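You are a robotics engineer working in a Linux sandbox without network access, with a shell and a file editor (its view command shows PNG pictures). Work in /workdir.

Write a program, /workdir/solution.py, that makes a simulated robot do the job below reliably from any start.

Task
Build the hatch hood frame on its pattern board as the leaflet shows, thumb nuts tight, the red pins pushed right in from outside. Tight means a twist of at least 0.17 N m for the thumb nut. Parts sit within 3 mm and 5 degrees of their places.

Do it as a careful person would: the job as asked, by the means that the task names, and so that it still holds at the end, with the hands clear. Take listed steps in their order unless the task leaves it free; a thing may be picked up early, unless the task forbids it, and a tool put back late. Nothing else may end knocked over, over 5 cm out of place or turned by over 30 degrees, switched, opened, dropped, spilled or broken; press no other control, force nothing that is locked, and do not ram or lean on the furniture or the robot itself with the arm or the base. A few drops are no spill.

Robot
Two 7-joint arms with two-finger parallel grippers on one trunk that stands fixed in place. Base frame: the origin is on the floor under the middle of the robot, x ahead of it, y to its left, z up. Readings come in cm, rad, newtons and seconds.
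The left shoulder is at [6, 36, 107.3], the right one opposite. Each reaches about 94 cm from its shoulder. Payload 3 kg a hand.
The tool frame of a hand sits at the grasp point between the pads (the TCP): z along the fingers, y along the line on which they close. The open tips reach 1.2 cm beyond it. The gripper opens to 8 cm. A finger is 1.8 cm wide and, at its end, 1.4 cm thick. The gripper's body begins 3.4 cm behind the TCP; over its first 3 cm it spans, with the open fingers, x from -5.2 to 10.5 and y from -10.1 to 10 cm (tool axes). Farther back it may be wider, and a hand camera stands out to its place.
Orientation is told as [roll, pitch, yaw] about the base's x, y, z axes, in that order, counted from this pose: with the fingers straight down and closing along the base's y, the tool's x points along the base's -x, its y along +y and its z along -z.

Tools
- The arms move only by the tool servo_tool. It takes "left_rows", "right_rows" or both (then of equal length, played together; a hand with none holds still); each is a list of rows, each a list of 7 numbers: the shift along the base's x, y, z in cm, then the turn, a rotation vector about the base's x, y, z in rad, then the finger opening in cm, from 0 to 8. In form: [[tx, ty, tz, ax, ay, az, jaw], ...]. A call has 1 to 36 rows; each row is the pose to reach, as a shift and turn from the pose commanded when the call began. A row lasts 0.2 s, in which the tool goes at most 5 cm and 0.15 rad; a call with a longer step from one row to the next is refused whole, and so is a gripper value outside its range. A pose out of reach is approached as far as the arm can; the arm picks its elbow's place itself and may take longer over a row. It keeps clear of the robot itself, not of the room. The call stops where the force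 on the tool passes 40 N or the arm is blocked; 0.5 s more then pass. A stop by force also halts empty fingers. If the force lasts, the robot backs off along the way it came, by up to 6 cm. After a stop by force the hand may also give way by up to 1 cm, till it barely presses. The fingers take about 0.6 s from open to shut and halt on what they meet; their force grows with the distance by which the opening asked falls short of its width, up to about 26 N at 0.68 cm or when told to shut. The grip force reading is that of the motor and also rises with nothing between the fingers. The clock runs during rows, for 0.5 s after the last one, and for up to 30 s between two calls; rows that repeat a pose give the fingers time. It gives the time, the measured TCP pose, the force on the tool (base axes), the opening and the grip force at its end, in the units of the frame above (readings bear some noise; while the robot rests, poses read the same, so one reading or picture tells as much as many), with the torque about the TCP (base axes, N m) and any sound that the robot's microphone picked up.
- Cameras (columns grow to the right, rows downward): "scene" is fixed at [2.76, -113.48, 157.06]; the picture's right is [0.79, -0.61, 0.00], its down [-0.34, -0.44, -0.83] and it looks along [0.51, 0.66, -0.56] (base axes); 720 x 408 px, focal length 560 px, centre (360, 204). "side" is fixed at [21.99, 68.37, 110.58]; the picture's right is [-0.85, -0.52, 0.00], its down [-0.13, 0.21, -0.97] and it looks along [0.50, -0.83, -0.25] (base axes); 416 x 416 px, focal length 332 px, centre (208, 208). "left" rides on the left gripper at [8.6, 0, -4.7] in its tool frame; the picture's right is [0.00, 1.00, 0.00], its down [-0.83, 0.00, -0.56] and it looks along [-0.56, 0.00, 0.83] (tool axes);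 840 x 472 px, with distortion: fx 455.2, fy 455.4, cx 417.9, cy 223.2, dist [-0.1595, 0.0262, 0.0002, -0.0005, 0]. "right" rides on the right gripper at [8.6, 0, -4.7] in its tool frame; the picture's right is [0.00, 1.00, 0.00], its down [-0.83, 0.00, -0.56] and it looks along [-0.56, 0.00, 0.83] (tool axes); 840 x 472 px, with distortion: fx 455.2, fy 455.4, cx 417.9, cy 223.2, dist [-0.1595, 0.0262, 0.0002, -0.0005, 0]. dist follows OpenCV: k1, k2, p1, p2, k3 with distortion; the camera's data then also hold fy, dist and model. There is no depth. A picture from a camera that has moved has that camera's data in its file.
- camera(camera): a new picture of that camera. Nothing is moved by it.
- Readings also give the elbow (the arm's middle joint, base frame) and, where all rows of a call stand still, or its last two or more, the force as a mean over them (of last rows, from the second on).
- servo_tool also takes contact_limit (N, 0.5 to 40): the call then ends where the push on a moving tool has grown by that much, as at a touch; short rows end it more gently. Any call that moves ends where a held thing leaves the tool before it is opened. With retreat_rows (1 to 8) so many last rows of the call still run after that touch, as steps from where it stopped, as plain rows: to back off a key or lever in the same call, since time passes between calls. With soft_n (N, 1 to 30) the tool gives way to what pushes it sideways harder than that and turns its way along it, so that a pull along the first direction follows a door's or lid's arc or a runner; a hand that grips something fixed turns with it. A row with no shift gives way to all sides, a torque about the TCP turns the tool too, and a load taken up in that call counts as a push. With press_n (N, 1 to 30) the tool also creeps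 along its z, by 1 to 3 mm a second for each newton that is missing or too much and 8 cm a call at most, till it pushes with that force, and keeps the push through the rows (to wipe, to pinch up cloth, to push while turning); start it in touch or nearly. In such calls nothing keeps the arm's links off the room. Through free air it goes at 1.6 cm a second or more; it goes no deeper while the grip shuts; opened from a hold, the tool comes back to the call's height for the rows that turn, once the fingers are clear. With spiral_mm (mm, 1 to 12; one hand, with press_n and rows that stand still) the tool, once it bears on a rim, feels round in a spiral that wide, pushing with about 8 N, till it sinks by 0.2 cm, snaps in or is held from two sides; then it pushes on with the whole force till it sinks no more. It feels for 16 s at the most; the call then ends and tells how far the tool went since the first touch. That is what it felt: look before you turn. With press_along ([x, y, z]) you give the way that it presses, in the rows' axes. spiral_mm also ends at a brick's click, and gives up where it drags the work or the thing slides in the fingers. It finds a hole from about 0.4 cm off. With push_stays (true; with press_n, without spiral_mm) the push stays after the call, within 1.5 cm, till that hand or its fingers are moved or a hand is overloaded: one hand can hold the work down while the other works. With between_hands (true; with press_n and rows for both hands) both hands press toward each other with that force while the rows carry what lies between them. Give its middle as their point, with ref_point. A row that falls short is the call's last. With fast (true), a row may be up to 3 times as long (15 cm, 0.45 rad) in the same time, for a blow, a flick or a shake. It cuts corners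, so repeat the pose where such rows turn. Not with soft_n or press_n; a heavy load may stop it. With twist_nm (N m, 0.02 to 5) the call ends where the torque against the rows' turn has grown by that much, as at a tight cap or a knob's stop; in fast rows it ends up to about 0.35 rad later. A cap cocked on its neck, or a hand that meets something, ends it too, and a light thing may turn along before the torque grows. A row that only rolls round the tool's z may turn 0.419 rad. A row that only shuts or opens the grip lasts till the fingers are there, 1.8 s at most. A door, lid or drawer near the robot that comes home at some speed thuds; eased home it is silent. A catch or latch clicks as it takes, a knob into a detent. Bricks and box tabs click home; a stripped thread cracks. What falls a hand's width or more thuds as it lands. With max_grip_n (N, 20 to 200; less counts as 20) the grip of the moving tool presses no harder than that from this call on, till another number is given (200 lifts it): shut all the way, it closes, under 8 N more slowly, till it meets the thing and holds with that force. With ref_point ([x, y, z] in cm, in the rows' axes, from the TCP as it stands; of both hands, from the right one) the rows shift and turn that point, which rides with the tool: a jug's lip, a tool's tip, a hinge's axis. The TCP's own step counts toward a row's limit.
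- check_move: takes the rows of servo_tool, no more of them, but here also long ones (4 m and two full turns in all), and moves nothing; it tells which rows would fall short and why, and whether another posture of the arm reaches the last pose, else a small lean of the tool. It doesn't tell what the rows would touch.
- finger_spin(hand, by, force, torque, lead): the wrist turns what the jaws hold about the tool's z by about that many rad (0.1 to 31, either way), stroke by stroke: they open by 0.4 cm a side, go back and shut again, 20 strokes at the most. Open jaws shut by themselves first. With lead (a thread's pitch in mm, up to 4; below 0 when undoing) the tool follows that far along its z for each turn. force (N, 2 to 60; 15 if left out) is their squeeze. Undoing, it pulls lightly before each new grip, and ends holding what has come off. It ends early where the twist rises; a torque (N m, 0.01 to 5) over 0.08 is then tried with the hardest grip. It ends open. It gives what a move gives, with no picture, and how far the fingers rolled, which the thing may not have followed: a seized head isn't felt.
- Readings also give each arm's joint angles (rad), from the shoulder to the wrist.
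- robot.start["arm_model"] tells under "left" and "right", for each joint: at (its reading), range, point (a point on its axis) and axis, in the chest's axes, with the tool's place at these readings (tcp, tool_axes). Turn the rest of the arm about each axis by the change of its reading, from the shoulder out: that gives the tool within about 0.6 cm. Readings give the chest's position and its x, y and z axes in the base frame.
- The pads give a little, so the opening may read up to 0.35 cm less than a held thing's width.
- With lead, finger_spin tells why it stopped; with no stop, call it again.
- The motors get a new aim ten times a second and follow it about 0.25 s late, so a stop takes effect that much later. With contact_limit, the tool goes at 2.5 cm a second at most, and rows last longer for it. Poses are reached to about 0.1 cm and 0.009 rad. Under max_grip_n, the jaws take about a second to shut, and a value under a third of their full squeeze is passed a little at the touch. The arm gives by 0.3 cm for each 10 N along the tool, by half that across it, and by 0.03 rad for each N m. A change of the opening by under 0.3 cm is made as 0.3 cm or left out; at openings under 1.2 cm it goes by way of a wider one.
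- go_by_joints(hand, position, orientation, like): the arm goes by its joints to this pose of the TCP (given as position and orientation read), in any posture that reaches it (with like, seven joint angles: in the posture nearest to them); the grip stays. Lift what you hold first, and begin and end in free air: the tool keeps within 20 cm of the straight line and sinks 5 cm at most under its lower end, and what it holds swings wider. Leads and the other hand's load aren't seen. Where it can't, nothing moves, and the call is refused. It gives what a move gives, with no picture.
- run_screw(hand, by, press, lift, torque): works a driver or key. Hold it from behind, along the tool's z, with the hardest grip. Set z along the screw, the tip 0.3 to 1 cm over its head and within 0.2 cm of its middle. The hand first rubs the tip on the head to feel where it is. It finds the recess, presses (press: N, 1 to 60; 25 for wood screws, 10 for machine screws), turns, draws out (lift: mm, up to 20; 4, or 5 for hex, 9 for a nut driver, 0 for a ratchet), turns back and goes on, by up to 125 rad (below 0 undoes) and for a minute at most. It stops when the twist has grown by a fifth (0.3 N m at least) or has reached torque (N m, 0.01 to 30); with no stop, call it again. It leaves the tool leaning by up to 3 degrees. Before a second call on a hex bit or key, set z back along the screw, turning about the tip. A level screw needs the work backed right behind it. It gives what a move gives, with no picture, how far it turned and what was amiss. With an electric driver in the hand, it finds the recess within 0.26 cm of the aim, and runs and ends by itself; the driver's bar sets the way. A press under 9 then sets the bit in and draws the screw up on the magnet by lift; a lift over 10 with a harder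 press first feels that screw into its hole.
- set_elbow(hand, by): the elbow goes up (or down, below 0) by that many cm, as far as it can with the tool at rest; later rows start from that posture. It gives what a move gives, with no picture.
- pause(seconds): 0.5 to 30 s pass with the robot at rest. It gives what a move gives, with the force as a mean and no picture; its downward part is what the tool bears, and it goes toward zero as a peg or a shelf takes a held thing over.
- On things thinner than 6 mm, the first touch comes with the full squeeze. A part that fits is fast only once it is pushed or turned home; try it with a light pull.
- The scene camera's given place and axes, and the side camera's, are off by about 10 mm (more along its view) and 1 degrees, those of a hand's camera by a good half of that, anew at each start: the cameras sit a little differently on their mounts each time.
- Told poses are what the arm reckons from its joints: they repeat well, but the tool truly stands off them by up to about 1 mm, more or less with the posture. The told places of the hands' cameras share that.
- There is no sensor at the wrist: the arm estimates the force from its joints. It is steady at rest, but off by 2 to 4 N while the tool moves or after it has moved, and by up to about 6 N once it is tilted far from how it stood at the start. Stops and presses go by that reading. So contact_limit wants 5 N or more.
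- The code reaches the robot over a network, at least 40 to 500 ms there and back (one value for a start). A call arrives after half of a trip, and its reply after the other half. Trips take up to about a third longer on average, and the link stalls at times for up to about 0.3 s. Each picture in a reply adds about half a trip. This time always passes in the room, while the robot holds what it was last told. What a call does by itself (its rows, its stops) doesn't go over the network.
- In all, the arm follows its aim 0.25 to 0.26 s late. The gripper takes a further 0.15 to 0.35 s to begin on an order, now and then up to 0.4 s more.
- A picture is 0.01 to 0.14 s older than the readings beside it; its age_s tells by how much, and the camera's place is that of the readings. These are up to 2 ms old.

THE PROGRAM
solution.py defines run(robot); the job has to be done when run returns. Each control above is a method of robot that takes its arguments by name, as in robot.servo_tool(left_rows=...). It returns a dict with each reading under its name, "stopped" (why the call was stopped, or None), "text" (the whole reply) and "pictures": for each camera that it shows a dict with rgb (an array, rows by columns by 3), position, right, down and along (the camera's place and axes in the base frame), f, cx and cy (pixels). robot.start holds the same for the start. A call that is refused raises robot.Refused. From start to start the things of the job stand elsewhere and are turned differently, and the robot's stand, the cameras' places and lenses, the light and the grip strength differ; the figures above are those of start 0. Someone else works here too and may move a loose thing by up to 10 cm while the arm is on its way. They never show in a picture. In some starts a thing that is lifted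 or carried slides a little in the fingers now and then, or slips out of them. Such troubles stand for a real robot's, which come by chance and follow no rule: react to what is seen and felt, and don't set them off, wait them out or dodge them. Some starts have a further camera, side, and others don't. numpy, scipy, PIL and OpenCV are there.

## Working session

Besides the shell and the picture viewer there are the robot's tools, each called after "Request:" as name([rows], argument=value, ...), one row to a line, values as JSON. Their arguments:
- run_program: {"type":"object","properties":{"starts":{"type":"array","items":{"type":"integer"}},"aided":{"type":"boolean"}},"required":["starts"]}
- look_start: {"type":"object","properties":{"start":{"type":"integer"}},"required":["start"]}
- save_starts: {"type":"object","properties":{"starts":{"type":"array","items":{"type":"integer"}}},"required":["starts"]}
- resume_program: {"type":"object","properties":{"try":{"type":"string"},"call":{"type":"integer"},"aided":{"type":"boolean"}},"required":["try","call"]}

Start 0 reads:
time_s: 0.0
left_position: [57.0, -0.88, 105.87]
left_orientation: [0.0, 0.0, 0.0]
left_wrist_force: [0.0, 0.0, 0.0]
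left_ft_torque: [0.0, 0.0, 0.0]
left_finger_gap: 8.0
left_grasp_force: 0.0
left_joint angles: [0.51, 0.257, 0.127, 1.765, -0.035, 1.122, 0.649]
left_elbow: [19.38, 27.31, 135.81]
right_position: [45.88, -37.72, 108.76]
right_orientation: [0.0, 0.0, 0.0]
right_wrist_force: [0.0, 0.0, 0.0]
right_ft_torque: [0.0, 0.0, 0.0]
right_finger_gap: 8.0
right_grasp_force: 0.0
right_joint angles: [-0.045, -0.469, 0.002, 2.503, 0.0, 1.108, -0.044]
right_elbow: [-0.91, -35.7, 139.21]
chest position: [0.0, 0.01, 107.3]
chest axes: [[1.0, 0.0, 0.0], [0.0, 1.0, 0.0], [0.0, 0.0, 1.0]]
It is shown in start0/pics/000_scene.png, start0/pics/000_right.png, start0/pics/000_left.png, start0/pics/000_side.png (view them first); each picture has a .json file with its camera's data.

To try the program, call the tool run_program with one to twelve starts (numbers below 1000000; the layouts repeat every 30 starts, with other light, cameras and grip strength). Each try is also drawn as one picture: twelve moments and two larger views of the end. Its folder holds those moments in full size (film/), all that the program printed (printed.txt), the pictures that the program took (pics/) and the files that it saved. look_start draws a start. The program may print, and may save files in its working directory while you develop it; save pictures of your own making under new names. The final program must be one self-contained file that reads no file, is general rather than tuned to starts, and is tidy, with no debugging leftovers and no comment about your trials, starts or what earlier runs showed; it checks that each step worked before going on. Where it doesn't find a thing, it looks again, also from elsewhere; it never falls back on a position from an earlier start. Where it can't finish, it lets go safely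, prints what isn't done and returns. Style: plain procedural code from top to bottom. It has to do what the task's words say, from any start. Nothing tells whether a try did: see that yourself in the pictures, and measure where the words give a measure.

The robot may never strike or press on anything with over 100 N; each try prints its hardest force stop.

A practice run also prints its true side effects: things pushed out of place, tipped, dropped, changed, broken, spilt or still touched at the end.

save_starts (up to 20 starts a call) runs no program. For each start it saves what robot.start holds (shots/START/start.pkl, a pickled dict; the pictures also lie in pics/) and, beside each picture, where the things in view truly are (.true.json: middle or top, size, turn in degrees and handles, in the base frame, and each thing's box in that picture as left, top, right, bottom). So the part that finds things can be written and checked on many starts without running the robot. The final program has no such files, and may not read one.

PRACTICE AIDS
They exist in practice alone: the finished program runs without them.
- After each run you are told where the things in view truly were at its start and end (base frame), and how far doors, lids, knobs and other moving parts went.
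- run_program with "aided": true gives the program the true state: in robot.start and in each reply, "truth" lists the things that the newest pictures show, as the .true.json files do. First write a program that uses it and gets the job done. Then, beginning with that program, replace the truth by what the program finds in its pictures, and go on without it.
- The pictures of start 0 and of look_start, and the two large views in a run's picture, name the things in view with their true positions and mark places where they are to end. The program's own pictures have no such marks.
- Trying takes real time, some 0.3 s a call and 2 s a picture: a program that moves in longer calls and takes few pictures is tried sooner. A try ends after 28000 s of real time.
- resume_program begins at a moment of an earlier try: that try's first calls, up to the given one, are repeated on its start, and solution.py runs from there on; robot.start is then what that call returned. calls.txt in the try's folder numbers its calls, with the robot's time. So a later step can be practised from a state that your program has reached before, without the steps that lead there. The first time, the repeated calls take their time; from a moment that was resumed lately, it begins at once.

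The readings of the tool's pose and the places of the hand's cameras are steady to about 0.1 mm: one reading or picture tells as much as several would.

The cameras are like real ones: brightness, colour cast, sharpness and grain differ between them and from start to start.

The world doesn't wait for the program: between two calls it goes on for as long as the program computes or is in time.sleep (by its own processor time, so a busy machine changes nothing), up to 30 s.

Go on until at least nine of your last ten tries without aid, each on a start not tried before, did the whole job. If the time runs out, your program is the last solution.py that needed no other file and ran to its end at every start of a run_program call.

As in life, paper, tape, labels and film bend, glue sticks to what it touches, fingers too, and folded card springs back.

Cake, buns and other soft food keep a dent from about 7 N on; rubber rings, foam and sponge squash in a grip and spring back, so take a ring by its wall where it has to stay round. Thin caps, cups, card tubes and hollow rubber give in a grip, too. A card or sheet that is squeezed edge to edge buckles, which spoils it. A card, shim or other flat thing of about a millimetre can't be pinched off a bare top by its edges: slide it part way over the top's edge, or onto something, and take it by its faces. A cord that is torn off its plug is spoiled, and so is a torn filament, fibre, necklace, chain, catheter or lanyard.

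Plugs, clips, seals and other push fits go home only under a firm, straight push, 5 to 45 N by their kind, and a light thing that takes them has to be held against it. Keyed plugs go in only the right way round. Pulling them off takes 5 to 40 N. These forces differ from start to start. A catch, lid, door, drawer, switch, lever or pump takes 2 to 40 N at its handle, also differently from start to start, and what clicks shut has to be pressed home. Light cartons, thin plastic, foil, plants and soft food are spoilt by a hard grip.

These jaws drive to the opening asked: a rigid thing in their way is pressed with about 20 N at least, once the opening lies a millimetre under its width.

```bash
cd /workdir; ls -laR . | head -100; nproc; free -g; python3 -c "import cv2, numpy, scipy; print(cv2.__version__, numpy.__version__, scipy.__version__)"
```

```text
.:
total 16
drwxr-xr-x  4 agent agent 4096 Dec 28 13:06 .
drwxr-xr-x 22 root  root  4096 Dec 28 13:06 ..
drwxr-xr-x  2 agent agent 4096 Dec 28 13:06 pics
drwxr-xr-x  3 agent agent 4096 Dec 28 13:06 start0

./pics:
total 8
drwxr-xr-x 2 agent agent 4096 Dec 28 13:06 .
drwxr-xr-x 4 agent agent 4096 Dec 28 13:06 ..

./start0:
total 12
drwxr-xr-x 3 agent agent 4096 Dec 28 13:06 .
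drwxr-xr-x 4 agent agent 4096 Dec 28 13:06 ..
drwxr-xr-x 2 agent agent 4096 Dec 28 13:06 pics

./start0/pics:
total 1904
drwxr-xr-x 2 agent agent   4096 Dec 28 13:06 .
drwxr-xr-x 3 agent agent   4096 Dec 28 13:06 ..
-rw-r--r-- 1 agent agent    273 Jan  1  1970 000_left.json
-rw-r--r-- 1 agent agent 578337 Jan  1  1970 000_left.png
-rw-r--r-- 1 agent agent    273 Jan  1  1970 000_right.json
-rw-r--r-- 1 agent agent 560220 Jan  1  1970 000_right.png
-rw-r--r-- 1 agent agent    196 Jan  1  1970 000_scene.json
-rw-r--r-- 1 agent agent 470265 Jan  1  1970 000_scene.png
-rw-r--r-- 1 agent agent    196 Jan  1  1970 000_side.json
-rw-r--r-- 1 agent agent 310685 Jan  1  1970 000_side.png
2
               total        used        free      shared  buff/cache   available
Mem:               3           0           3           0           0           3
Swap:              0           0           0
4.12.0 2.3.5 1.16.1
```

View /workdir/start0/pics/000_scene.png

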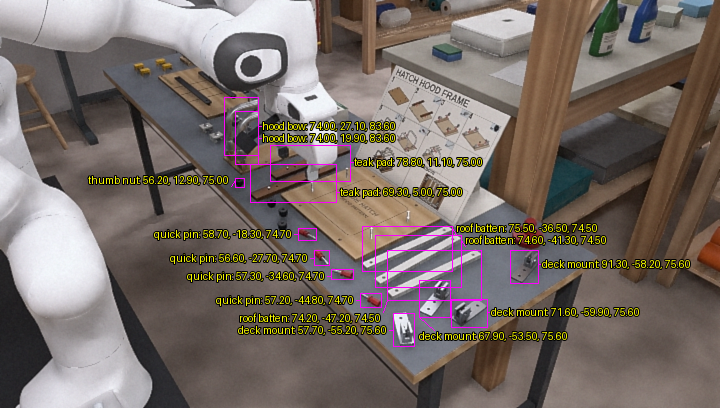

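View /workdir/start0/pics/000_right.png

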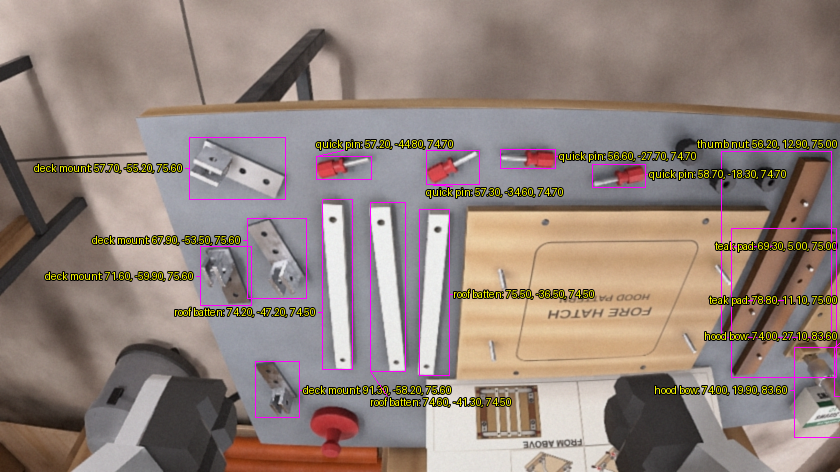

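View /workdir/start0/pics/000_left.png

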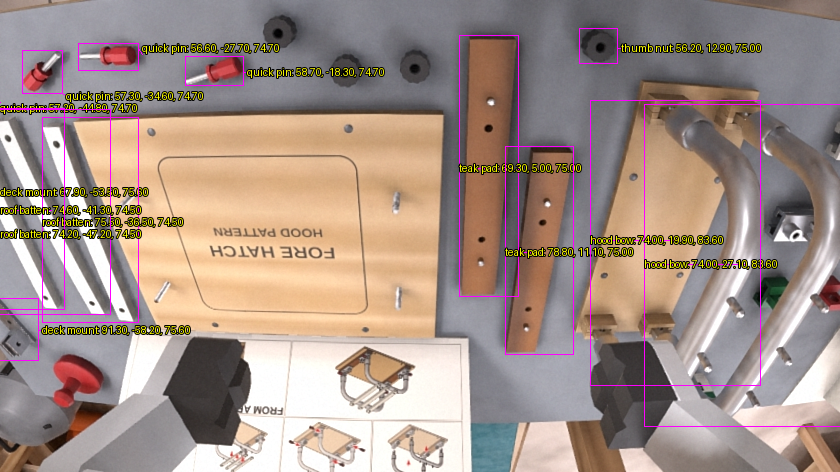

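View /workdir/start0/pics/000_side.png

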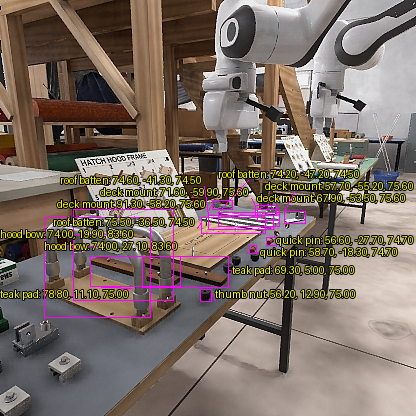

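Request:
save_starts(starts=[0,1,2,3,4,5,6,7,8,9,10,11,12,13,14,15,16,17,18,19])

```text
shots/0: start.pkl, pics/000_scene.true.json, pics/000_right.true.json, pics/000_left.true.json, pics/000_side.true.json
shots/1: start.pkl, pics/000_scene.true.json, pics/000_right.true.json, pics/000_left.true.json, pics/000_side.true.json
shots/2: start.pkl, pics/000_scene.true.json, pics/000_right.true.json, pics/000_left.true.json, pics/000_side.true.json
shots/3: start.pkl, pics/000_scene.true.json, pics/000_right.true.json, pics/000_left.true.json, pics/000_side.true.json
shots/4: start.pkl, pics/000_scene.true.json, pics/000_right.true.json, pics/000_left.true.json, pics/000_side.true.json
shots/5: start.pkl, pics/000_scene.true.json, pics/000_right.true.json, pics/000_left.true.json, pics/000_side.true.json
shots/6: start.pkl, pics/000_scene.true.json, pics/000_right.true.json, pics/000_left.true.json, pics/000_side.true.json
shots/7: start.pkl, pics/000_scene.true.json, pics/000_right.true.json, pics/000_left.true.json, pics/000_side.true.json
shots/8: start.pkl, pics/000_scene.true.json, pics/000_right.true.json, pics/000_left.true.json, pics/000_side.true.json
shots/9: start.pkl, pics/000_scene.true.json, pics/000_right.true.json, pics/000_left.true.json, pics/000_side.true.json
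shots/10: start.pkl, pics/000_scene.true.json, pics/000_right.true.json, pics/000_left.true.json, pics/000_side.true.json
shots/11: start.pkl, pics/000_scene.true.json, pics/000_right.true.json, pics/000_left.true.json, pics/000_side.true.json
shots/12: start.pkl, pics/000_scene.true.json, pics/000_right.true.json, pics/000_left.true.json, pics/000_side.true.json
shots/13: start.pkl, pics/000_scene.true.json, pics/000_right.true.json, pics/000_left.true.json, pics/000_side.true.json
shots/14: start.pkl, pics/000_scene.true.json, pics/000_right.true.json, pics/000_left.true.json, pics/000_side.true.json
shots/15: start.pkl, pics/000_scene.true.json, pics/000_right.true.json, pics/000_left.true.json, pics/000_side.true.json
shots/16: start.pkl, pics/000_scene.true.json, pics/000_right.true.json, pics/000_left.true.json, pics/000_side.true.json
shots/17: start.pkl, pics/000_scene.true.json, pics/000_right.true.json, pics/000_left.true.json, pics/000_side.true.json
shots/18: start.pkl, pics/000_scene.true.json, pics/000_right.true.json, pics/000_left.true.json, pics/000_side.true.json
shots/19: start.pkl, pics/000_scene.true.json, pics/000_right.true.json, pics/000_left.true.json, pics/000_side.true.json
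```

```bash
cd /workdir; cat start0/pics/*.json; ls; ls shots/0 shots/0/pics; pip list 2>/dev/null
```

```text
{"position": [48.34, -0.89, 110.65], "right": [-0.0006, 1.0, -0.0028], "down": [0.8255, 0.0021, 0.5644], "along": [0.5644, -0.002, -0.8255], "f": 455.2, "cx": 417.9, "cy": 223.2, "fy": 455.4, "dist": [-0.1595, 0.0262, 0.0002, -0.0005, 0], "model": "radial", "age_s": 0.031}{"position": [37.35, -37.72, 113.5], "right": [-0.0007, 1.0, -0.0024], "down": [0.8255, 0.0019, 0.5643], "along": [0.5643, -0.0016, -0.8255], "f": 455.2, "cx": 417.9, "cy": 223.2, "fy": 455.4, "dist": [-0.1595, 0.0262, 0.0002, -0.0005, 0], "model": "radial", "age_s": 0.03}{"position": [2.76, -113.48, 157.06], "right": [0.7939, -0.6081, 0.0], "down": [-0.3385, -0.442, -0.8307], "along": [0.5051, 0.6595, -0.5568], "f": 560.5, "cx": 360.0, "cy": 204.0, "age_s": 0.044}{"position": [21.99, 68.37, 110.58], "right": [-0.854, -0.5202, 0.0], "down": [-0.1288, 0.2114, -0.9689], "along": [0.5041, -0.8275, -0.2475], "f": 331.8, "cx": 208.0, "cy": 208.0, "age_s": 0.024}pics
shots
start0
shots/0:
pics
start.pkl

shots/0/pics:
000_left.json
000_left.png
000_left.true.json
000_right.json
000_right.png
000_right.true.json
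000_scene.json
000_scene.png
000_scene.true.json
000_side.json
000_side.png
000_side.true.json
```

Request:
save_starts(starts=[20,21,22,23,24,25,26,27,28,29])

```text
shots/20: start.pkl, pics/000_scene.true.json, pics/000_right.true.json, pics/000_left.true.json, pics/000_side.true.json
shots/21: start.pkl, pics/000_scene.true.json, pics/000_right.true.json, pics/000_left.true.json, pics/000_side.true.json
shots/22: start.pkl, pics/000_scene.true.json, pics/000_right.true.json, pics/000_left.true.json, pics/000_side.true.json
shots/23: start.pkl, pics/000_scene.true.json, pics/000_right.true.json, pics/000_left.true.json, pics/000_side.true.json
shots/24: start.pkl, pics/000_scene.true.json, pics/000_right.true.json, pics/000_left.true.json, pics/000_side.true.json
shots/25: start.pkl, pics/000_scene.true.json, pics/000_right.true.json, pics/000_left.true.json, pics/000_side.true.json
shots/26: start.pkl, pics/000_scene.true.json, pics/000_right.true.json, pics/000_left.true.json, pics/000_side.true.json
shots/27: start.pkl, pics/000_scene.true.json, pics/000_right.true.json, pics/000_left.true.json, pics/000_side.true.json
shots/28: start.pkl, pics/000_scene.true.json, pics/000_right.true.json, pics/000_left.true.json, pics/000_side.true.json
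shots/29: start.pkl, pics/000_scene.true.json, pics/000_right.true.json, pics/000_left.true.json, pics/000_side.true.json
```

View /workdir/shots/0/pics/000_scene.png

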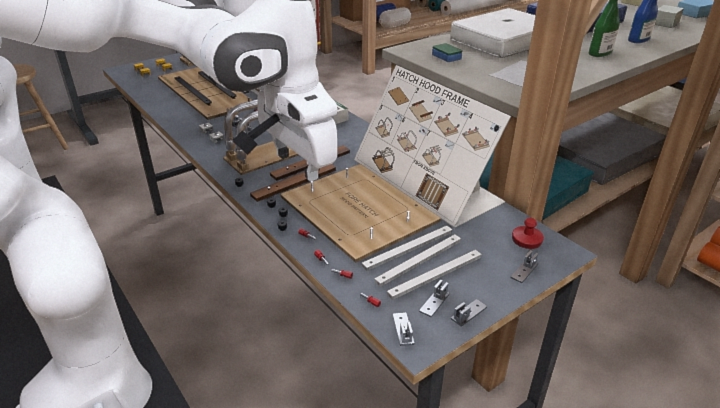

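```bash
cd /workdir; mkdir -p tmp; cat > mont.py <<'E'
import sys,cv2,numpy as np
def mont(files,out,cols=3,scale=1.0,labels=None):
    ims=[]
    for i,f in enumerate(files):
        im=cv2.imread(f) if isinstance(f,str) else f.copy()
        im=cv2.resize(im,None,fx=scale,fy=scale,interpolation=cv2.INTER_AREA if scale<1 else cv2.INTER_CUBIC)
        t=labels[i] if labels else (f[-30:] if isinstance(f,str) else str(i))
        cv2.putText(im,str(t),(4,16),0,0.5,(0,255,255),1)
        ims.append(im)
    h=max(i.shape[0] for i in ims); w=max(i.shape[1] for i in ims)
    rows=(len(ims)+cols-1)//cols
    M=np.zeros((rows*h,cols*w,3),np.uint8)
    for i,im in enumerate(ims):
        M[i//cols*h:i//cols*h+im.shape[0],i%cols*w:i%cols*w+im.shape[1]]=im
    cv2.imwrite(out,M)
if __name__=='__main__':
    mont(sys.argv[4:],sys.argv[1],int(sys.argv[2]),float(sys.argv[3]))
E
python3 mont.py tmp/a.jpg 3 0.9 shots/{1,2,3,4,5,6,7,8,9,10,11,12}/pics/000_scene.png
```

```text
(no output)
```

View /workdir/tmp/a.jpg

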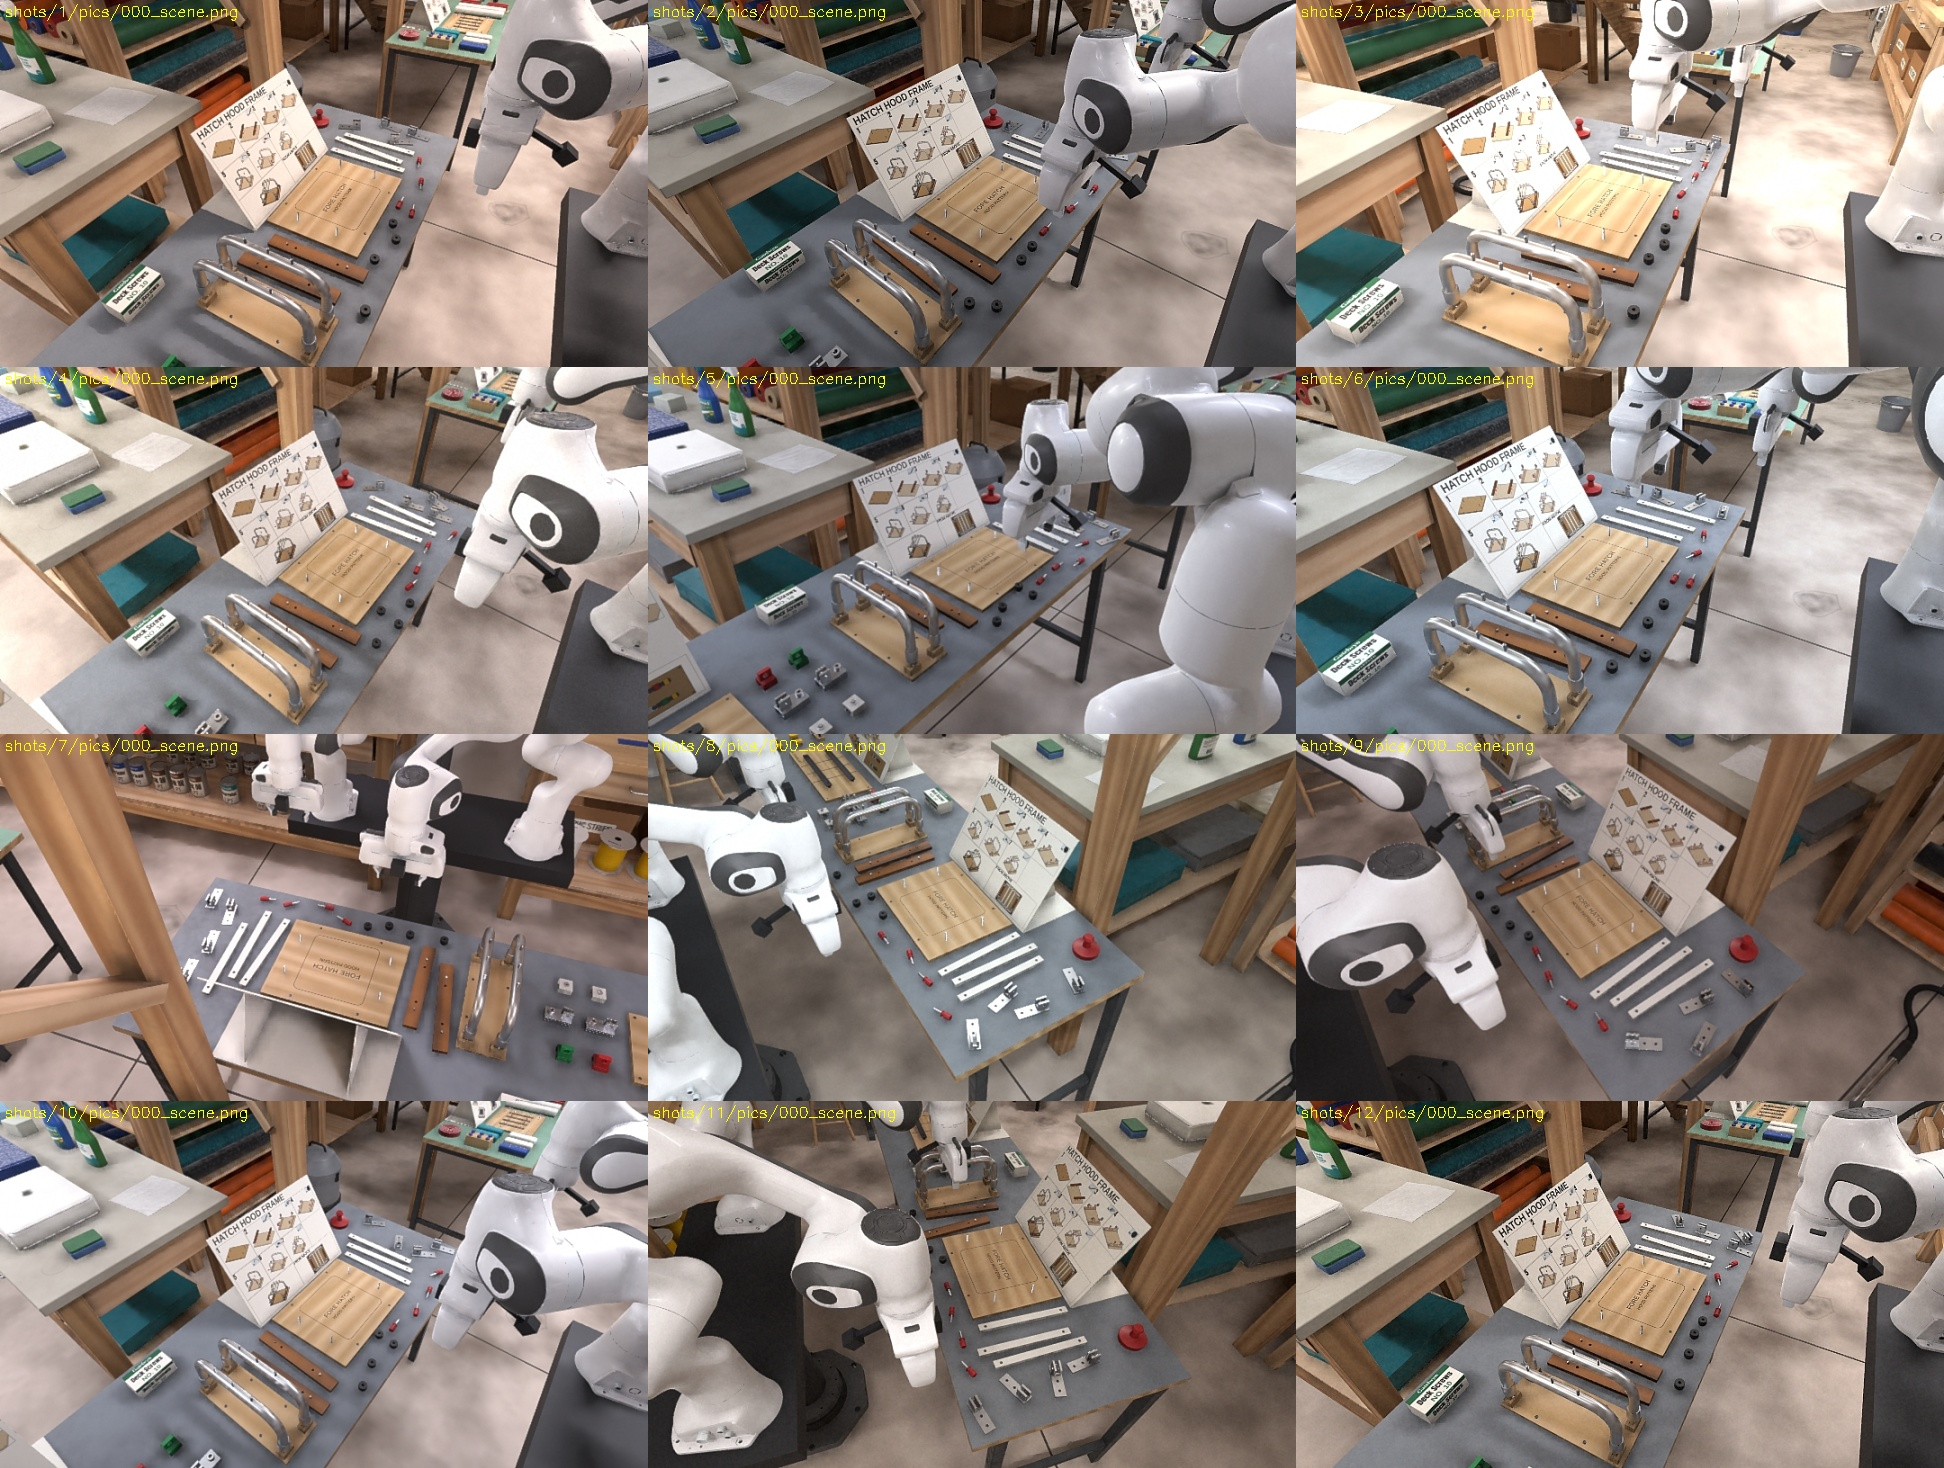

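```bash
cd /workdir; cat > truth.py <<'E'
import json,glob,pickle,numpy as np
def truth(s):
    T={}
    for f in glob.glob(f'shots/{s}/pics/000_*.true.json'):
        for t in json.load(open(f))['things']:
            T[(t['name'],tuple(t['centre']))]=t
    return [T[k] for k in sorted(T)]
if __name__=='__main__':
  for s in range(30):
    st=pickle.load(open(f'shots/{s}/start.pkl','rb'))
    T=truth(s)
    print(s,'L',st['left_position'],st['left_orientation'],'R',st['right_position'],st['right_orientation'],'chest',st['chest position'],list(st['pictures']))
    for n in sorted({t['name'] for t in T}):
        if s<3 or n in('hood bow',):
            print('   ',n,[(*t['centre'],t['yaw']) for t in T if t['name']==n])
E
python3 truth.py
```

```text
0 L [57.0, -0.88, 105.87] [0.0, 0.0, 0.0] R [45.88, -37.72, 108.76] [0.0, 0.0, 0.0] chest [0.0, 0.01, 107.3] ['scene', 'right', 'left', 'side']
    deck mount [(57.7, -55.2, 75.6, 150.0), (67.9, -53.5, 75.6, -71.0), (71.6, -59.9, 75.6, 94.0), (91.3, -58.2, 75.6, -77.0)]
    hood bow [(74.0, 19.9, 83.6, 0.0), (74.0, 27.1, 83.6, 0.0)]
    quick pin [(56.6, -27.7, 74.7, 175.0), (57.2, -44.8, 74.7, -167.0), (57.3, -34.6, 74.7, -150.0), (58.7, -18.3, 74.7, -167.0)]
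    roof batten [(74.2, -47.2, 74.5, -93.0), (74.6, -41.3, 74.5, -88.0), (75.5, -36.5, 74.5, -93.0)]
    teak pad [(69.3, 5.0, 75.0, -88.0), (78.8, 11.1, 75.0, -88.0)]
    thumb nut [(56.2, 12.9, 75.0, -107.0)]
1 L [40.86, 3.8, 109.1] [-0.005, 0.004, 0.005] R [42.39, -43.39, 103.24] [0.0, 0.0, 0.0] chest [0.02, 0.02, 107.31] ['scene', 'right', 'left', 'side']
    deck mount [(65.2, -54.6, 75.6, -95.0), (69.4, -48.3, 75.6, -68.0), (76.0, -55.5, 75.6, -99.0), (89.7, -48.8, 75.6, 113.0)]
    hood bow [(74.0, 24.9, 83.6, 0.0), (74.0, 32.1, 83.6, 0.0)]
    quick pin [(55.3, -16.5, 74.7, -173.0), (56.6, -28.7, 74.7, -169.0), (59.4, -18.1, 74.7, 179.0), (60.2, -38.8, 74.7, -169.0)]
    roof batten [(76.0, -42.8, 74.5, -90.0), (76.0, -32.4, 74.5, -90.0), (77.9, -37.8, 74.5, -97.0)]
    teak pad [(71.4, 10.4, 75.0, -88.0), (74.7, 18.7, 75.0, 92.0)]
    thumb nut [(54.8, 18.6, 75.0, 3.0)]
2 L [48.36, 3.97, 102.36] [0.0, 0.0, 0.0] R [47.03, -36.28, 108.71] [0.0, 0.002, 0.0] chest [-0.01, 0.0, 107.3] ['scene', 'right', 'left', 'side']
    deck mount [(57.7, -53.6, 75.6, -70.0), (69.2, -51.8, 75.6, -125.0), (83.6, -51.5, 75.6, -172.0), (93.7, -48.3, 75.6, -3.0)]
    hood bow [(74.0, 24.9, 83.6, 0.0), (74.0, 32.1, 83.6, 0.0)]
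    quick pin [(55.6, -32.3, 74.7, -179.0), (57.0, -22.7, 74.7, 173.0), (58.7, -11.1, 74.7, 178.0), (59.1, -45.2, 74.7, 174.0)]
    roof batten [(73.2, -32.4, 74.5, -85.0), (77.5, -43.3, 74.5, -88.0), (77.5, -37.9, 74.5, -88.0)]
    teak pad [(72.9, 9.6, 75.0, -90.0), (78.1, 18.4, 75.0, -93.0)]
    thumb nut [(60.3, 18.8, 75.0, 28.0)]
3 L [57.25, -1.37, 106.61] [0.0, 0.0, 0.0] R [48.53, -38.72, 103.52] [0.0, 0.0, 0.0] chest [0.01, 0.01, 107.31] ['scene', 'right', 'left', 'side']
    hood bow [(74.0, 19.9, 83.6, 0.0), (74.0, 27.1, 83.6, 0.0)]
4 L [40.6, 6.04, 109.13] [0.0, 0.0, 0.0] R [49.62, -44.09, 109.7] [0.0, 0.0, 0.0] chest [-0.01, -0.0, 107.29] ['scene', 'right', 'left', 'side']
    hood bow [(74.0, 24.9, 83.6, 0.0), (74.0, 32.1, 83.6, 0.0)]
5 L [48.17, 5.61, 103.12] [0.002, 0.002, 0.0] R [49.06, -42.25, 104.35] [0.0, 0.002, 0.0] chest [-0.0, 0.02, 107.3] ['scene', 'right', 'left', 'side']
    hood bow [(74.0, 24.9, 83.6, 0.0), (74.0, 32.1, 83.6, 0.0)]
6 L [59.14, 1.28, 109.36] [0.0, -0.002, -0.002] R [46.25, -38.23, 101.81] [0.0, 0.0, -0.002] chest [0.01, -0.02, 107.31] ['scene', 'right', 'left', 'side']
    hood bow [(74.0, 24.9, 83.6, 0.0), (74.0, 32.1, 83.6, 0.0)]
7 L [62.48, 0.63, 100.14] [0.0, 0.0, 0.002] R [46.1, -34.94, 99.89] [0.0, -0.002, 0.0] chest [0.01, 0.01, 107.3] ['scene', 'right', 'left', 'side']
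    hood bow [(74.0, 24.9, 83.6, 0.0), (74.0, 32.1, 83.6, 0.0)]
8 L [40.91, 3.37, 105.53] [0.0, 0.0, 0.0] R [36.48, -38.03, 103.37] [0.0, 0.0, 0.0] chest [-0.01, 0.0, 107.31] ['scene', 'right', 'left', 'side']
    hood bow [(74.0, 19.9, 83.6, 0.0), (74.0, 27.1, 83.6, 0.0)]
9 L [57.45, 2.16, 99.79] [0.0, 0.0, 0.0] R [39.88, -34.19, 101.55] [0.0, 0.0, 0.0] chest [-0.01, -0.01, 107.29] ['scene', 'right', 'left', 'side']
    hood bow [(74.0, 24.9, 83.6, 0.0), (74.0, 32.1, 83.6, 0.0)]
10 L [40.89, 3.56, 109.07] [0.0, 0.0, 0.0] R [38.98, -38.06, 108.58] [0.0, -0.002, 0.0] chest [-0.0, 0.0, 107.3] ['scene', 'right', 'left', 'side']
    hood bow [(74.0, 24.9, 83.6, 0.0), (74.0, 32.1, 83.6, 0.0)]
11 L [64.92, 1.98, 101.22] [0.0, 0.0, 0.0] R [44.45, -47.18, 99.73] [0.0, 0.002, 0.0] chest [0.01, 0.0, 107.31] ['scene', 'right', 'left', 'side']
    hood bow [(74.0, 24.9, 83.6, 0.0), (74.0, 32.1, 83.6, 0.0)]
12 L [40.93, 3.39, 105.86] [0.0, 0.0, 0.0] R [44.88, -38.35, 106.61] [0.0, 0.0, 0.0] chest [-0.01, -0.01, 107.29] ['scene', 'right', 'left', 'side']
    hood bow [(74.0, 24.9, 83.6, 0.0), (74.0, 32.1, 83.6, 0.0)]
13 L [40.66, 5.4, 107.91] [0.0, 0.002, 0.0] R [44.04, -31.72, 104.58] [0.0, -0.002, -0.002] chest [-0.01, -0.01, 107.31] ['scene', 'right', 'left', 'side']
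    hood bow [(74.0, 24.9, 83.6, 0.0), (74.0, 32.1, 83.6, 0.0)]
14 L [53.88, 3.78, 109.51] [0.002, 0.002, 0.0] R [47.24, -49.25, 104.97] [0.0, 0.0, 0.0] chest [0.01, -0.0, 107.3] ['scene', 'right', 'left', 'side']
    hood bow [(74.0, 24.9, 83.6, 0.0), (74.0, 32.1, 83.6, 0.0)]
15 L [48.34, 3.98, 101.03] [0.0, 0.0, -0.002] R [43.23, -37.34, 101.38] [0.0, 0.0, -0.002] chest [0.01, 0.0, 107.32] ['scene', 'right', 'left', 'side']
    hood bow [(74.0, 24.9, 83.6, 0.0), (74.0, 32.1, 83.6, 0.0)]
16 L [40.85, 4.63, 109.06] [0.002, -0.002, 0.003] R [48.9, -48.1, 107.7] [0.0, 0.0, 0.0] chest [0.02, 0.02, 107.3] ['scene', 'right', 'left', 'side']
    hood bow [(74.0, 24.9, 83.6, 0.0), (74.0, 32.1, 83.6, 0.0)]
17 L [48.03, 6.79, 104.49] [0.0, 0.0, 0.0] R [42.94, -41.66, 101.18] [0.0, 0.0, 0.002] chest [0.0, -0.0, 107.3] ['scene', 'right', 'left', 'side']
    hood bow [(74.0, 24.9, 83.6, 0.0), (74.0, 32.1, 83.6, 0.0)]
18 L [40.58, 6.23, 109.04] [0.0, 0.0, 0.0] R [43.94, -33.95, 105.79] [0.0, 0.0, -0.002] chest [-0.01, -0.01, 107.32] ['scene', 'right', 'left', 'side']
    hood bow [(74.0, 24.9, 83.6, 0.0), (74.0, 32.1, 83.6, 0.0)]
19 L [62.55, 4.1, 100.73] [0.0, 0.0, 0.0] R [48.35, -34.06, 105.56] [0.0, 0.0, 0.0] chest [0.01, -0.01, 107.32] ['scene', 'right', 'left', 'side']
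    hood bow [(74.0, 24.9, 83.6, 0.0), (74.0, 32.1, 83.6, 0.0)]
20 L [48.49, -0.3, 104.46] [0.0, 0.001, -0.002] R [41.71, -31.68, 105.34] [0.0, -0.002, 0.0] chest [-0.0, 0.01, 107.31] ['scene', 'right', 'left', 'side']
    hood bow [(74.0, 24.9, 83.6, 0.0), (74.0, 32.1, 83.6, 0.0)]
21 L [40.82, 4.04, 105.38] [0.0, 0.0, 0.0] R [40.69, -35.87, 106.93] [0.0, 0.0, 0.002] chest [0.01, 0.01, 107.3] ['scene', 'right', 'left', 'side']
    hood bow [(74.0, 24.9, 83.6, 0.0), (74.0, 32.1, 83.6, 0.0)]
22 L [40.61, 6.15, 107.76] [-0.002, 0.0, 0.0] R [48.02, -36.26, 106.01] [0.002, -0.002, 0.003] chest [0.01, 0.01, 107.28] ['scene', 'right', 'left', 'side']
    hood bow [(74.0, 24.9, 83.6, 0.0), (74.0, 32.1, 83.6, 0.0)]
23 L [48.34, 3.93, 100.35] [0.0, 0.0, 0.0] R [42.03, -35.98, 107.1] [0.0, 0.002, 0.003] chest [0.01, 0.01, 107.3] ['scene', 'right', 'left', 'side']
    hood bow [(74.0, 24.9, 83.6, 0.0), (74.0, 32.1, 83.6, 0.0)]
24 L [68.88, 2.97, 100.56] [0.0, 0.0, -0.002] R [44.74, -46.16, 103.46] [0.002, 0.002, -0.002] chest [-0.0, -0.0, 107.3] ['scene', 'right', 'left', 'side']
    hood bow [(74.0, 24.9, 83.6, 0.0), (74.0, 32.1, 83.6, 0.0)]
25 L [53.71, 2.98, 104.53] [0.002, 0.0, -0.002] R [50.27, -34.12, 99.27] [0.0, 0.002, 0.002] chest [0.0, -0.01, 107.32] ['scene', 'right', 'left', 'side']
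    hood bow [(74.0, 24.9, 83.6, 0.0), (74.0, 32.1, 83.6, 0.0)]
26 L [54.88, 2.29, 107.18] [0.002, -0.002, 0.0] R [45.05, -39.43, 102.75] [0.0, 0.0, 0.0] chest [-0.0, -0.0, 107.29] ['scene', 'right', 'left', 'side']
    hood bow [(74.0, 24.9, 83.6, 0.0), (74.0, 32.1, 83.6, 0.0)]
27 L [40.62, 5.96, 105.2] [0.0, 0.0, 0.0] R [47.62, -36.0, 102.07] [-0.002, 0.0, 0.0] chest [0.02, -0.01, 107.29] ['scene', 'right', 'left', 'side']
    hood bow [(74.0, 24.9, 83.6, 0.0), (74.0, 32.1, 83.6, 0.0)]
28 L [54.9, 10.22, 100.92] [0.0, 0.0, 0.0] R [48.47, -43.91, 108.33] [0.0, 0.0, 0.002] chest [0.02, -0.0, 107.28] ['scene', 'right', 'left', 'side']
    hood bow [(74.0, 24.9, 83.6, 0.0), (74.0, 32.1, 83.6, 0.0)]
29 L [48.5, 1.5, 102.73] [0.0, 0.002, 0.0] R [47.01, -43.73, 103.36] [0.0, 0.002, -0.002] chest [0.0, -0.01, 107.29] ['scene', 'right', 'left', 'side']
    hood bow [(74.0, 24.9, 83.6, 0.0), (74.0, 32.1, 83.6, 0.0)]
```

```bash
cd /workdir; python3 - <<'E'
from truth import *
import collections
D=collections.defaultdict(list)
for s in range(30):
    T=truth(s)
    b=min(t['centre'][1] for t in T if t['name']=='hood bow')
    c=collections.Counter(t['name'] for t in T)
    if sum(c.values())!=16: print(s,dict(c))
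    for t in T:
        D[t['name']].append((t['centre'][0],t['centre'][1]-b+19.9,t['centre'][2],(t['yaw']+90)%180-90,t['yaw'],t['tilt'],*t['size']))
for n,v in D.items():
    v=np.array(v);print(n,len(v),v.min(0).round(1),v.max(0).round(1))
    print('  yaws',sorted(v[:,4].astype(int).tolist()))
E
cat > solution.py <<'E'
import numpy as np
from scipy.spatial.transform import Rotation as Rot
R0=np.diag([-1.,1,-1])
def run(robot):
    st={'r':robot.start}
    def pose(h):
        r=st['r']; return np.array(r[h+'_position']), Rot.from_euler('xyz',r[h+'_orientation']).as_matrix()@R0
    def go(h,p,rpy,jaw=8):
        p0,Ra=pose(h)
        Rb=Rot.from_euler('xyz',rpy).as_matrix()@R0
        d=np.array(p)-p0; w=Rot.from_matrix(Rb@Ra.T).as_rotvec()
        n=int(max(np.linalg.norm(d)/4,np.linalg.norm(w)/0.13))+1
        rows=[list(d*(i+1)/n)+list(w*(i+1)/n)+[jaw] for i in range(n)]
        r=robot.servo_tool(**{h+'_rows':rows}); st['r']=r
        print(r['text']); print(list(r.keys()), list(r['pictures']))
        return r
    go('left',[45,25,112],[0,0,0])
    go('right',[70,-16,110],[0,0,0]); robot.camera(camera='right')
    go('right',[80,-16,112],[0,-0.3,0]); robot.camera(camera='right')
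    go('right',[84,-22,104],[0,-0.3,0]); robot.camera(camera='right')
    go('right',[84,-10,104],[0,-0.3,0]); robot.camera(camera='right')
    go('right',[82,-10,94],[0,-0.3,0]); robot.camera(camera='right')
    r=go('right',[82,-22,94],[0,-0.3,0]); r=robot.camera(camera='right')
    print(r['text'],list(r.keys()))
    print(robot.check_move(right_rows=[[0,0,10,0,0,0,8],[0,0,10,0,0,3,8],[40,0,10,0,0,0,8]]))
E
```

```text
deck mount 120 [  53.8  -62.8   75.6  -90.  -180.     0.     2.8    8.2    3.3] [ 93.7 -44.6  75.6  88.  176.    0.    2.8   8.2   3.3]
  yaws [-180, -179, -178, -174, -172, -156, -155, -154, -125, -124, -117, -112, -111, -108, -106, -105, -104, -103, -103, -103, -101, -101, -99, -99, -98, -98, -98, -95, -95, -95, -95, -95, -95, -95, -94, -94, -93, -92, -89, -88, -86, -85, -85, -84, -84, -84, -83, -83, -82, -81, -81, -79, -78, -77, -76, -71, -71, -70, -68, -63, -61, -58, -54, -39, -30, -28, -14, -14, -11, -3, -3, -3, 2, 4, 4, 5, 9, 9, 14, 24, 35, 42, 46, 50, 52, 55, 55, 59, 81, 83, 83, 84, 90, 90, 91, 93, 94, 103, 107, 109, 113, 116, 120, 125, 125, 128, 129, 133, 138, 150, 152, 153, 158, 159, 159, 162, 162, 163, 173, 176]
hood bow 60 [74.  19.9 83.6  0.   0.   0.  28.8  2.8 17.6] [74.  27.1 83.6  0.   0.   0.  28.8  2.8 17.6]
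  yaws [0, 0, 0, 0, 0, 0, 0, 0, 0, 0, 0, 0, 0, 0, 0, 0, 0, 0, 0, 0, 0, 0, 0, 0, 0, 0, 0, 0, 0, 0, 0, 0, 0, 0, 0, 0, 0, 0, 0, 0, 0, 0, 0, 0, 0, 0, 0, 0, 0, 0, 0, 0, 0, 0, 0, 0, 0, 0, 0, 0]
quick pin 120 [  54.4  -50.2   74.7  -30.  -180.    90.     1.5    1.5    5.1] [ 61.3 -14.9  74.7  32.  179.   90.    1.5   1.5   5.1]
  yaws [-180, -180, -180, -180, -180, -179, -179, -179, -178, -178, -178, -178, -176, -176, -176, -175, -175, -174, -174, -173, -172, -172, -172, -171, -171, -171, -170, -169, -169, -169, -169, -169, -168, -168, -167, -167, -167, -167, -164, -164, -163, -163, -163, -163, -160, -158, -156, -155, -154, -153, -150, -150, -148, 150, 153, 153, 155, 158, 158, 159, 159, 159, 161, 162, 163, 164, 164, 165, 168, 168, 168, 168, 169, 169, 170, 170, 170, 170, 170, 171, 171, 171, 172, 172, 172, 172, 173, 173, 173, 174, 174, 174, 174, 174, 174, 174, 174, 175, 175, 175, 175, 176, 176, 176, 177, 177, 177, 177, 177, 178, 178, 178, 178, 179, 179, 179, 179, 179, 179, 179]
roof batten 90 [  70.7  -50.8   74.5  -90.  -101.     0.     2.    25.6    1.1] [ 91.2 -36.   74.5  89.   91.    0.    2.   25.6   1.1]
  yaws [-101, -97, -97, -97, -96, -95, -95, -94, -94, -93, -93, -93, -93, -93, -93, -93, -92, -92, -92, -92, -92, -92, -92, -91, -91, -91, -91, -91, -91, -91, -91, -90, -90, -90, -90, -90, -90, -90, -90, -90, -90, -90, -90, -90, -90, -90, -90, -90, -90, -90, -90, -90, -90, -89, -89, -89, -89, -89, -89, -89, -89, -89, -89, -88, -88, -88, -88, -88, -87, -87, -87, -87, -87, -87, -87, -87, -87, -86, -86, -86, -86, -86, -85, -84, -84, -83, -81, 87, 89, 91]
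teak pad 60 [ 67.3   4.6  75.  -90.  -94.    0.    3.6  26.4   2. ] [86.  14.2 75.  89.  96.   0.   3.6 26.4  2. ]
  yaws [-94, -94, -94, -93, -93, -93, -93, -93, -92, -91, -91, -91, -90, -90, -90, -90, -90, -90, -90, -90, -90, -90, -90, -90, -90, -89, -89, -89, -89, -89, -89, -89, -89, -89, -89, -88, -88, -88, -88, -88, -87, -87, -87, -87, -87, -85, -85, -85, -84, -84, -84, -84, -84, -83, 83, 85, 88, 89, 92, 96]
thumb nut 30 [  54.3    2.2   75.   -90.  -171.     0.     2.4    2.4    2. ] [ 62.9  16.8  75.   81.  161.    0.    2.4   2.4   2. ]
  yaws [-171, -163, -121, -118, -107, -103, -99, -90, -88, -84, -68, -64, -62, -43, -42, -42, -20, -17, -4, 3, 28, 65, 72, 97, 99, 104, 104, 112, 148, 161]
```

Request:
run_program(starts=[0], aided=true)

```text
start 0: the program ran to its end; ended at 16 s after 14 calls; force stops 0; side effects: none; picture: runs/003_start0/film.png
truly, at the start (base frame, cm): teak pad middle [69.3, 5.0, 75.0], turned -88.0 degrees; teak pad middle [78.8, 11.1, 75.0], turned -88.0 degrees; deck mount middle [67.9, -53.5, 75.6], turned -71.0 degrees; quick pin middle [58.7, -18.3, 74.7], turned -167.0 degrees; deck mount middle [71.6, -59.9, 75.6], turned 94.0 degrees; quick pin middle [56.6, -27.7, 74.7], turned 175.0 degrees; deck mount middle [91.3, -58.2, 75.6], turned -77.0 degrees; quick pin middle [57.3, -34.6, 74.7], turned -150.0 degrees; deck mount middle [57.7, -55.2, 75.6], turned 150.0 degrees; quick pin middle [57.2, -44.8, 74.7], turned -167.0 degrees; hood bow middle [74.0, 27.1, 83.6], turned 0.0 degrees; hood bow middle [74.0, 19.9, 83.6], turned 0.0 degrees; roof batten middle [75.5, -36.5, 74.5], turned -93.0 degrees; roof batten middle [74.6, -41.3, 74.5], turned -88.0 degrees; roof batten middle [74.2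, -47.2, 74.5], turned -93.0 degrees; thumb nut middle [56.2, 12.9, 75.0], turned -107.0 degrees
truly, at the end (base frame, cm): teak pad middle [69.3, 5.0, 75.0], turned -88.0 degrees; teak pad middle [78.8, 11.1, 75.0], turned -88.0 degrees; deck mount middle [67.9, -53.5, 75.6], turned -71.0 degrees; quick pin middle [58.7, -18.3, 74.7], turned -167.0 degrees; deck mount middle [71.6, -59.9, 75.6], turned 94.0 degrees; quick pin middle [56.6, -27.7, 74.7], turned 175.0 degrees; deck mount middle [91.3, -58.2, 75.6], turned -77.0 degrees; quick pin middle [57.3, -34.6, 74.7], turned -150.0 degrees; deck mount middle [57.7, -55.2, 75.6], turned 150.0 degrees; quick pin middle [57.2, -44.8, 74.7], turned -167.0 degrees; hood bow middle [74.0, 27.1, 83.6], turned 0.0 degrees; hood bow middle [74.0, 19.9, 83.6], turned 0.0 degrees; roof batten middle [75.5, -36.5, 74.5], turned -93.0 degrees; roof batten middle [74.6, -41.3, 74.5], turned -88.0 degrees; roof batten middle [74.2, -47.2, 74.5], turned -93.0 degrees; thumb nut middle [56.2, 12.9, 75.0], turned -107.0 degrees
th', 'pictures']
{'stopped': None, 'text': 'right hand would fall short: row 2, 3 (row 2: the arm is stretched; short by 0.2 cm and 1.065 rad; no clear posture reaches the last pose from here)', 'right hand would fall short': 'row 2, 3 (row 2: the arm is stretched; short by 0.2 cm and 1.065 rad; no clear posture reaches the last pose from here)', 'truth': [{'name': 'teak pad', 'centre': [69.3, 5.0, 75.0], 'size': [3.6, 26.4, 2.0], 'yaw': -88.0, 'tilt': 0, 'foot_top_z': [74.0, 76.0]}, {'name': 'teak pad', 'centre': [78.8, 11.1, 75.0], 'size': [3.6, 26.4, 2.0], 'yaw': -88.0, 'tilt': 0, 'foot_top_z': [74.0, 76.0]}, {'name': 'deck mount', 'centre': [67.9, -53.5, 75.6], 'size': [2.8, 8.2, 3.3], 'yaw': -71.0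, 'tilt': 0, 'foot_top_z': [74.0, 77.3]}, {'name': 'quick pin', 'centre': [58.7, -18.3, 74.7], 'size': [1.5, 1.5, 5.1], 'yaw': -167.0, 'tilt': 90, 'foot_top_z': [74.0, 75.5]}, {'name': 'deck mount', 'centre': [71.6, -59.9, 75.6], 'size': [2.8, 8.2, 3.3], 'yaw': 94.0, 'tilt': 0, 'foot_top_z': [74.0, 77.3]}, {'name': 'quick pin', 'centre': [56.6, -27.7, 74.7], 'size': [1.5, 1.5, 5.1], 'yaw': 175.0, 'tilt': 90, 'foot_top_z': [74.0, 75.5]}, {'name': 'deck mount', 'centre': [91.3, -58.2, 75.6], 'size': [2.8, 8.2, 3.3], 'yaw': -77.0, 'tilt': 0, 'foot_top_z': [74.0, 77.3]}, {'name': 'quick pin', 'centre': [57.3, -34.6, 74.7], 'size': [1.5, 1.5, 5.1], 'yaw': -150.0, 'tilt': 90, 'foot_top_z': [74.0, 75.5]}, {'name': 'deck mount', 'centre': [57.7, -55.2, 75.6], 'size': [2.8, 8.2, 3.3], 'yaw': 150.0, 'tilt': 0, 'foot_top_z': [74.0, 77.3]}, {'name': 'quick pin', 'centre': [57.2, -44.8, 74.7], 'size': [1.5, 1.5, 5.1], 'yaw': -167.0, 'tilt': 90, 'foot_top_z': [74.0, 75.5]}, {'name': 'hood bow', 'centre': [74.0, 27.1, 83.6], 'size': [28.8, 2.8, 17.6], 'yaw': 0.0, 'tilt': 0, 'foot_top_z': [74.8, 92.4]}, {'name': 'hood bow', 'centre': [74.0, 19.9, 83.6], 'size': [28.8, 2.8, 17.6], 'yaw': 0.0, 'tilt': 0, 'foot_top_z': [74.8, 92.4]}, {'name': 'roof batten', 'centre': [75.5, -36.5, 74.5], 'size': [2.0, 25.6, 1.1], 'yaw': -93.0, 'tilt': 0, 'foot_top_z': [74.0, 75.1]}, {'name': 'roof batten', 'centre': [74.6, -41.3, 74.5], 'size': [2.0, 25.6, 1.1], 'yaw': -88.0, 'tilt': 0, 'foot_top_z': [74.0, 75.1]}, {'name': 'roof batten', 'centre': [74.2, -47.2, 74.5], 'size': [2.0, 25.6, 1.1], 'yaw': -93.0, 'tilt': 0, 'foot_top_z': [74.0, 75.1]}, {'name': 'thumb nut', 'centre': [56.2, 12.9, 75.0], 'size': [2.4, 2.4, 2.0], 'yaw': -107.0, 'tilt': 0, 'foot_top_z': [74.0, 76.0]}], 'pictures': {}}
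```

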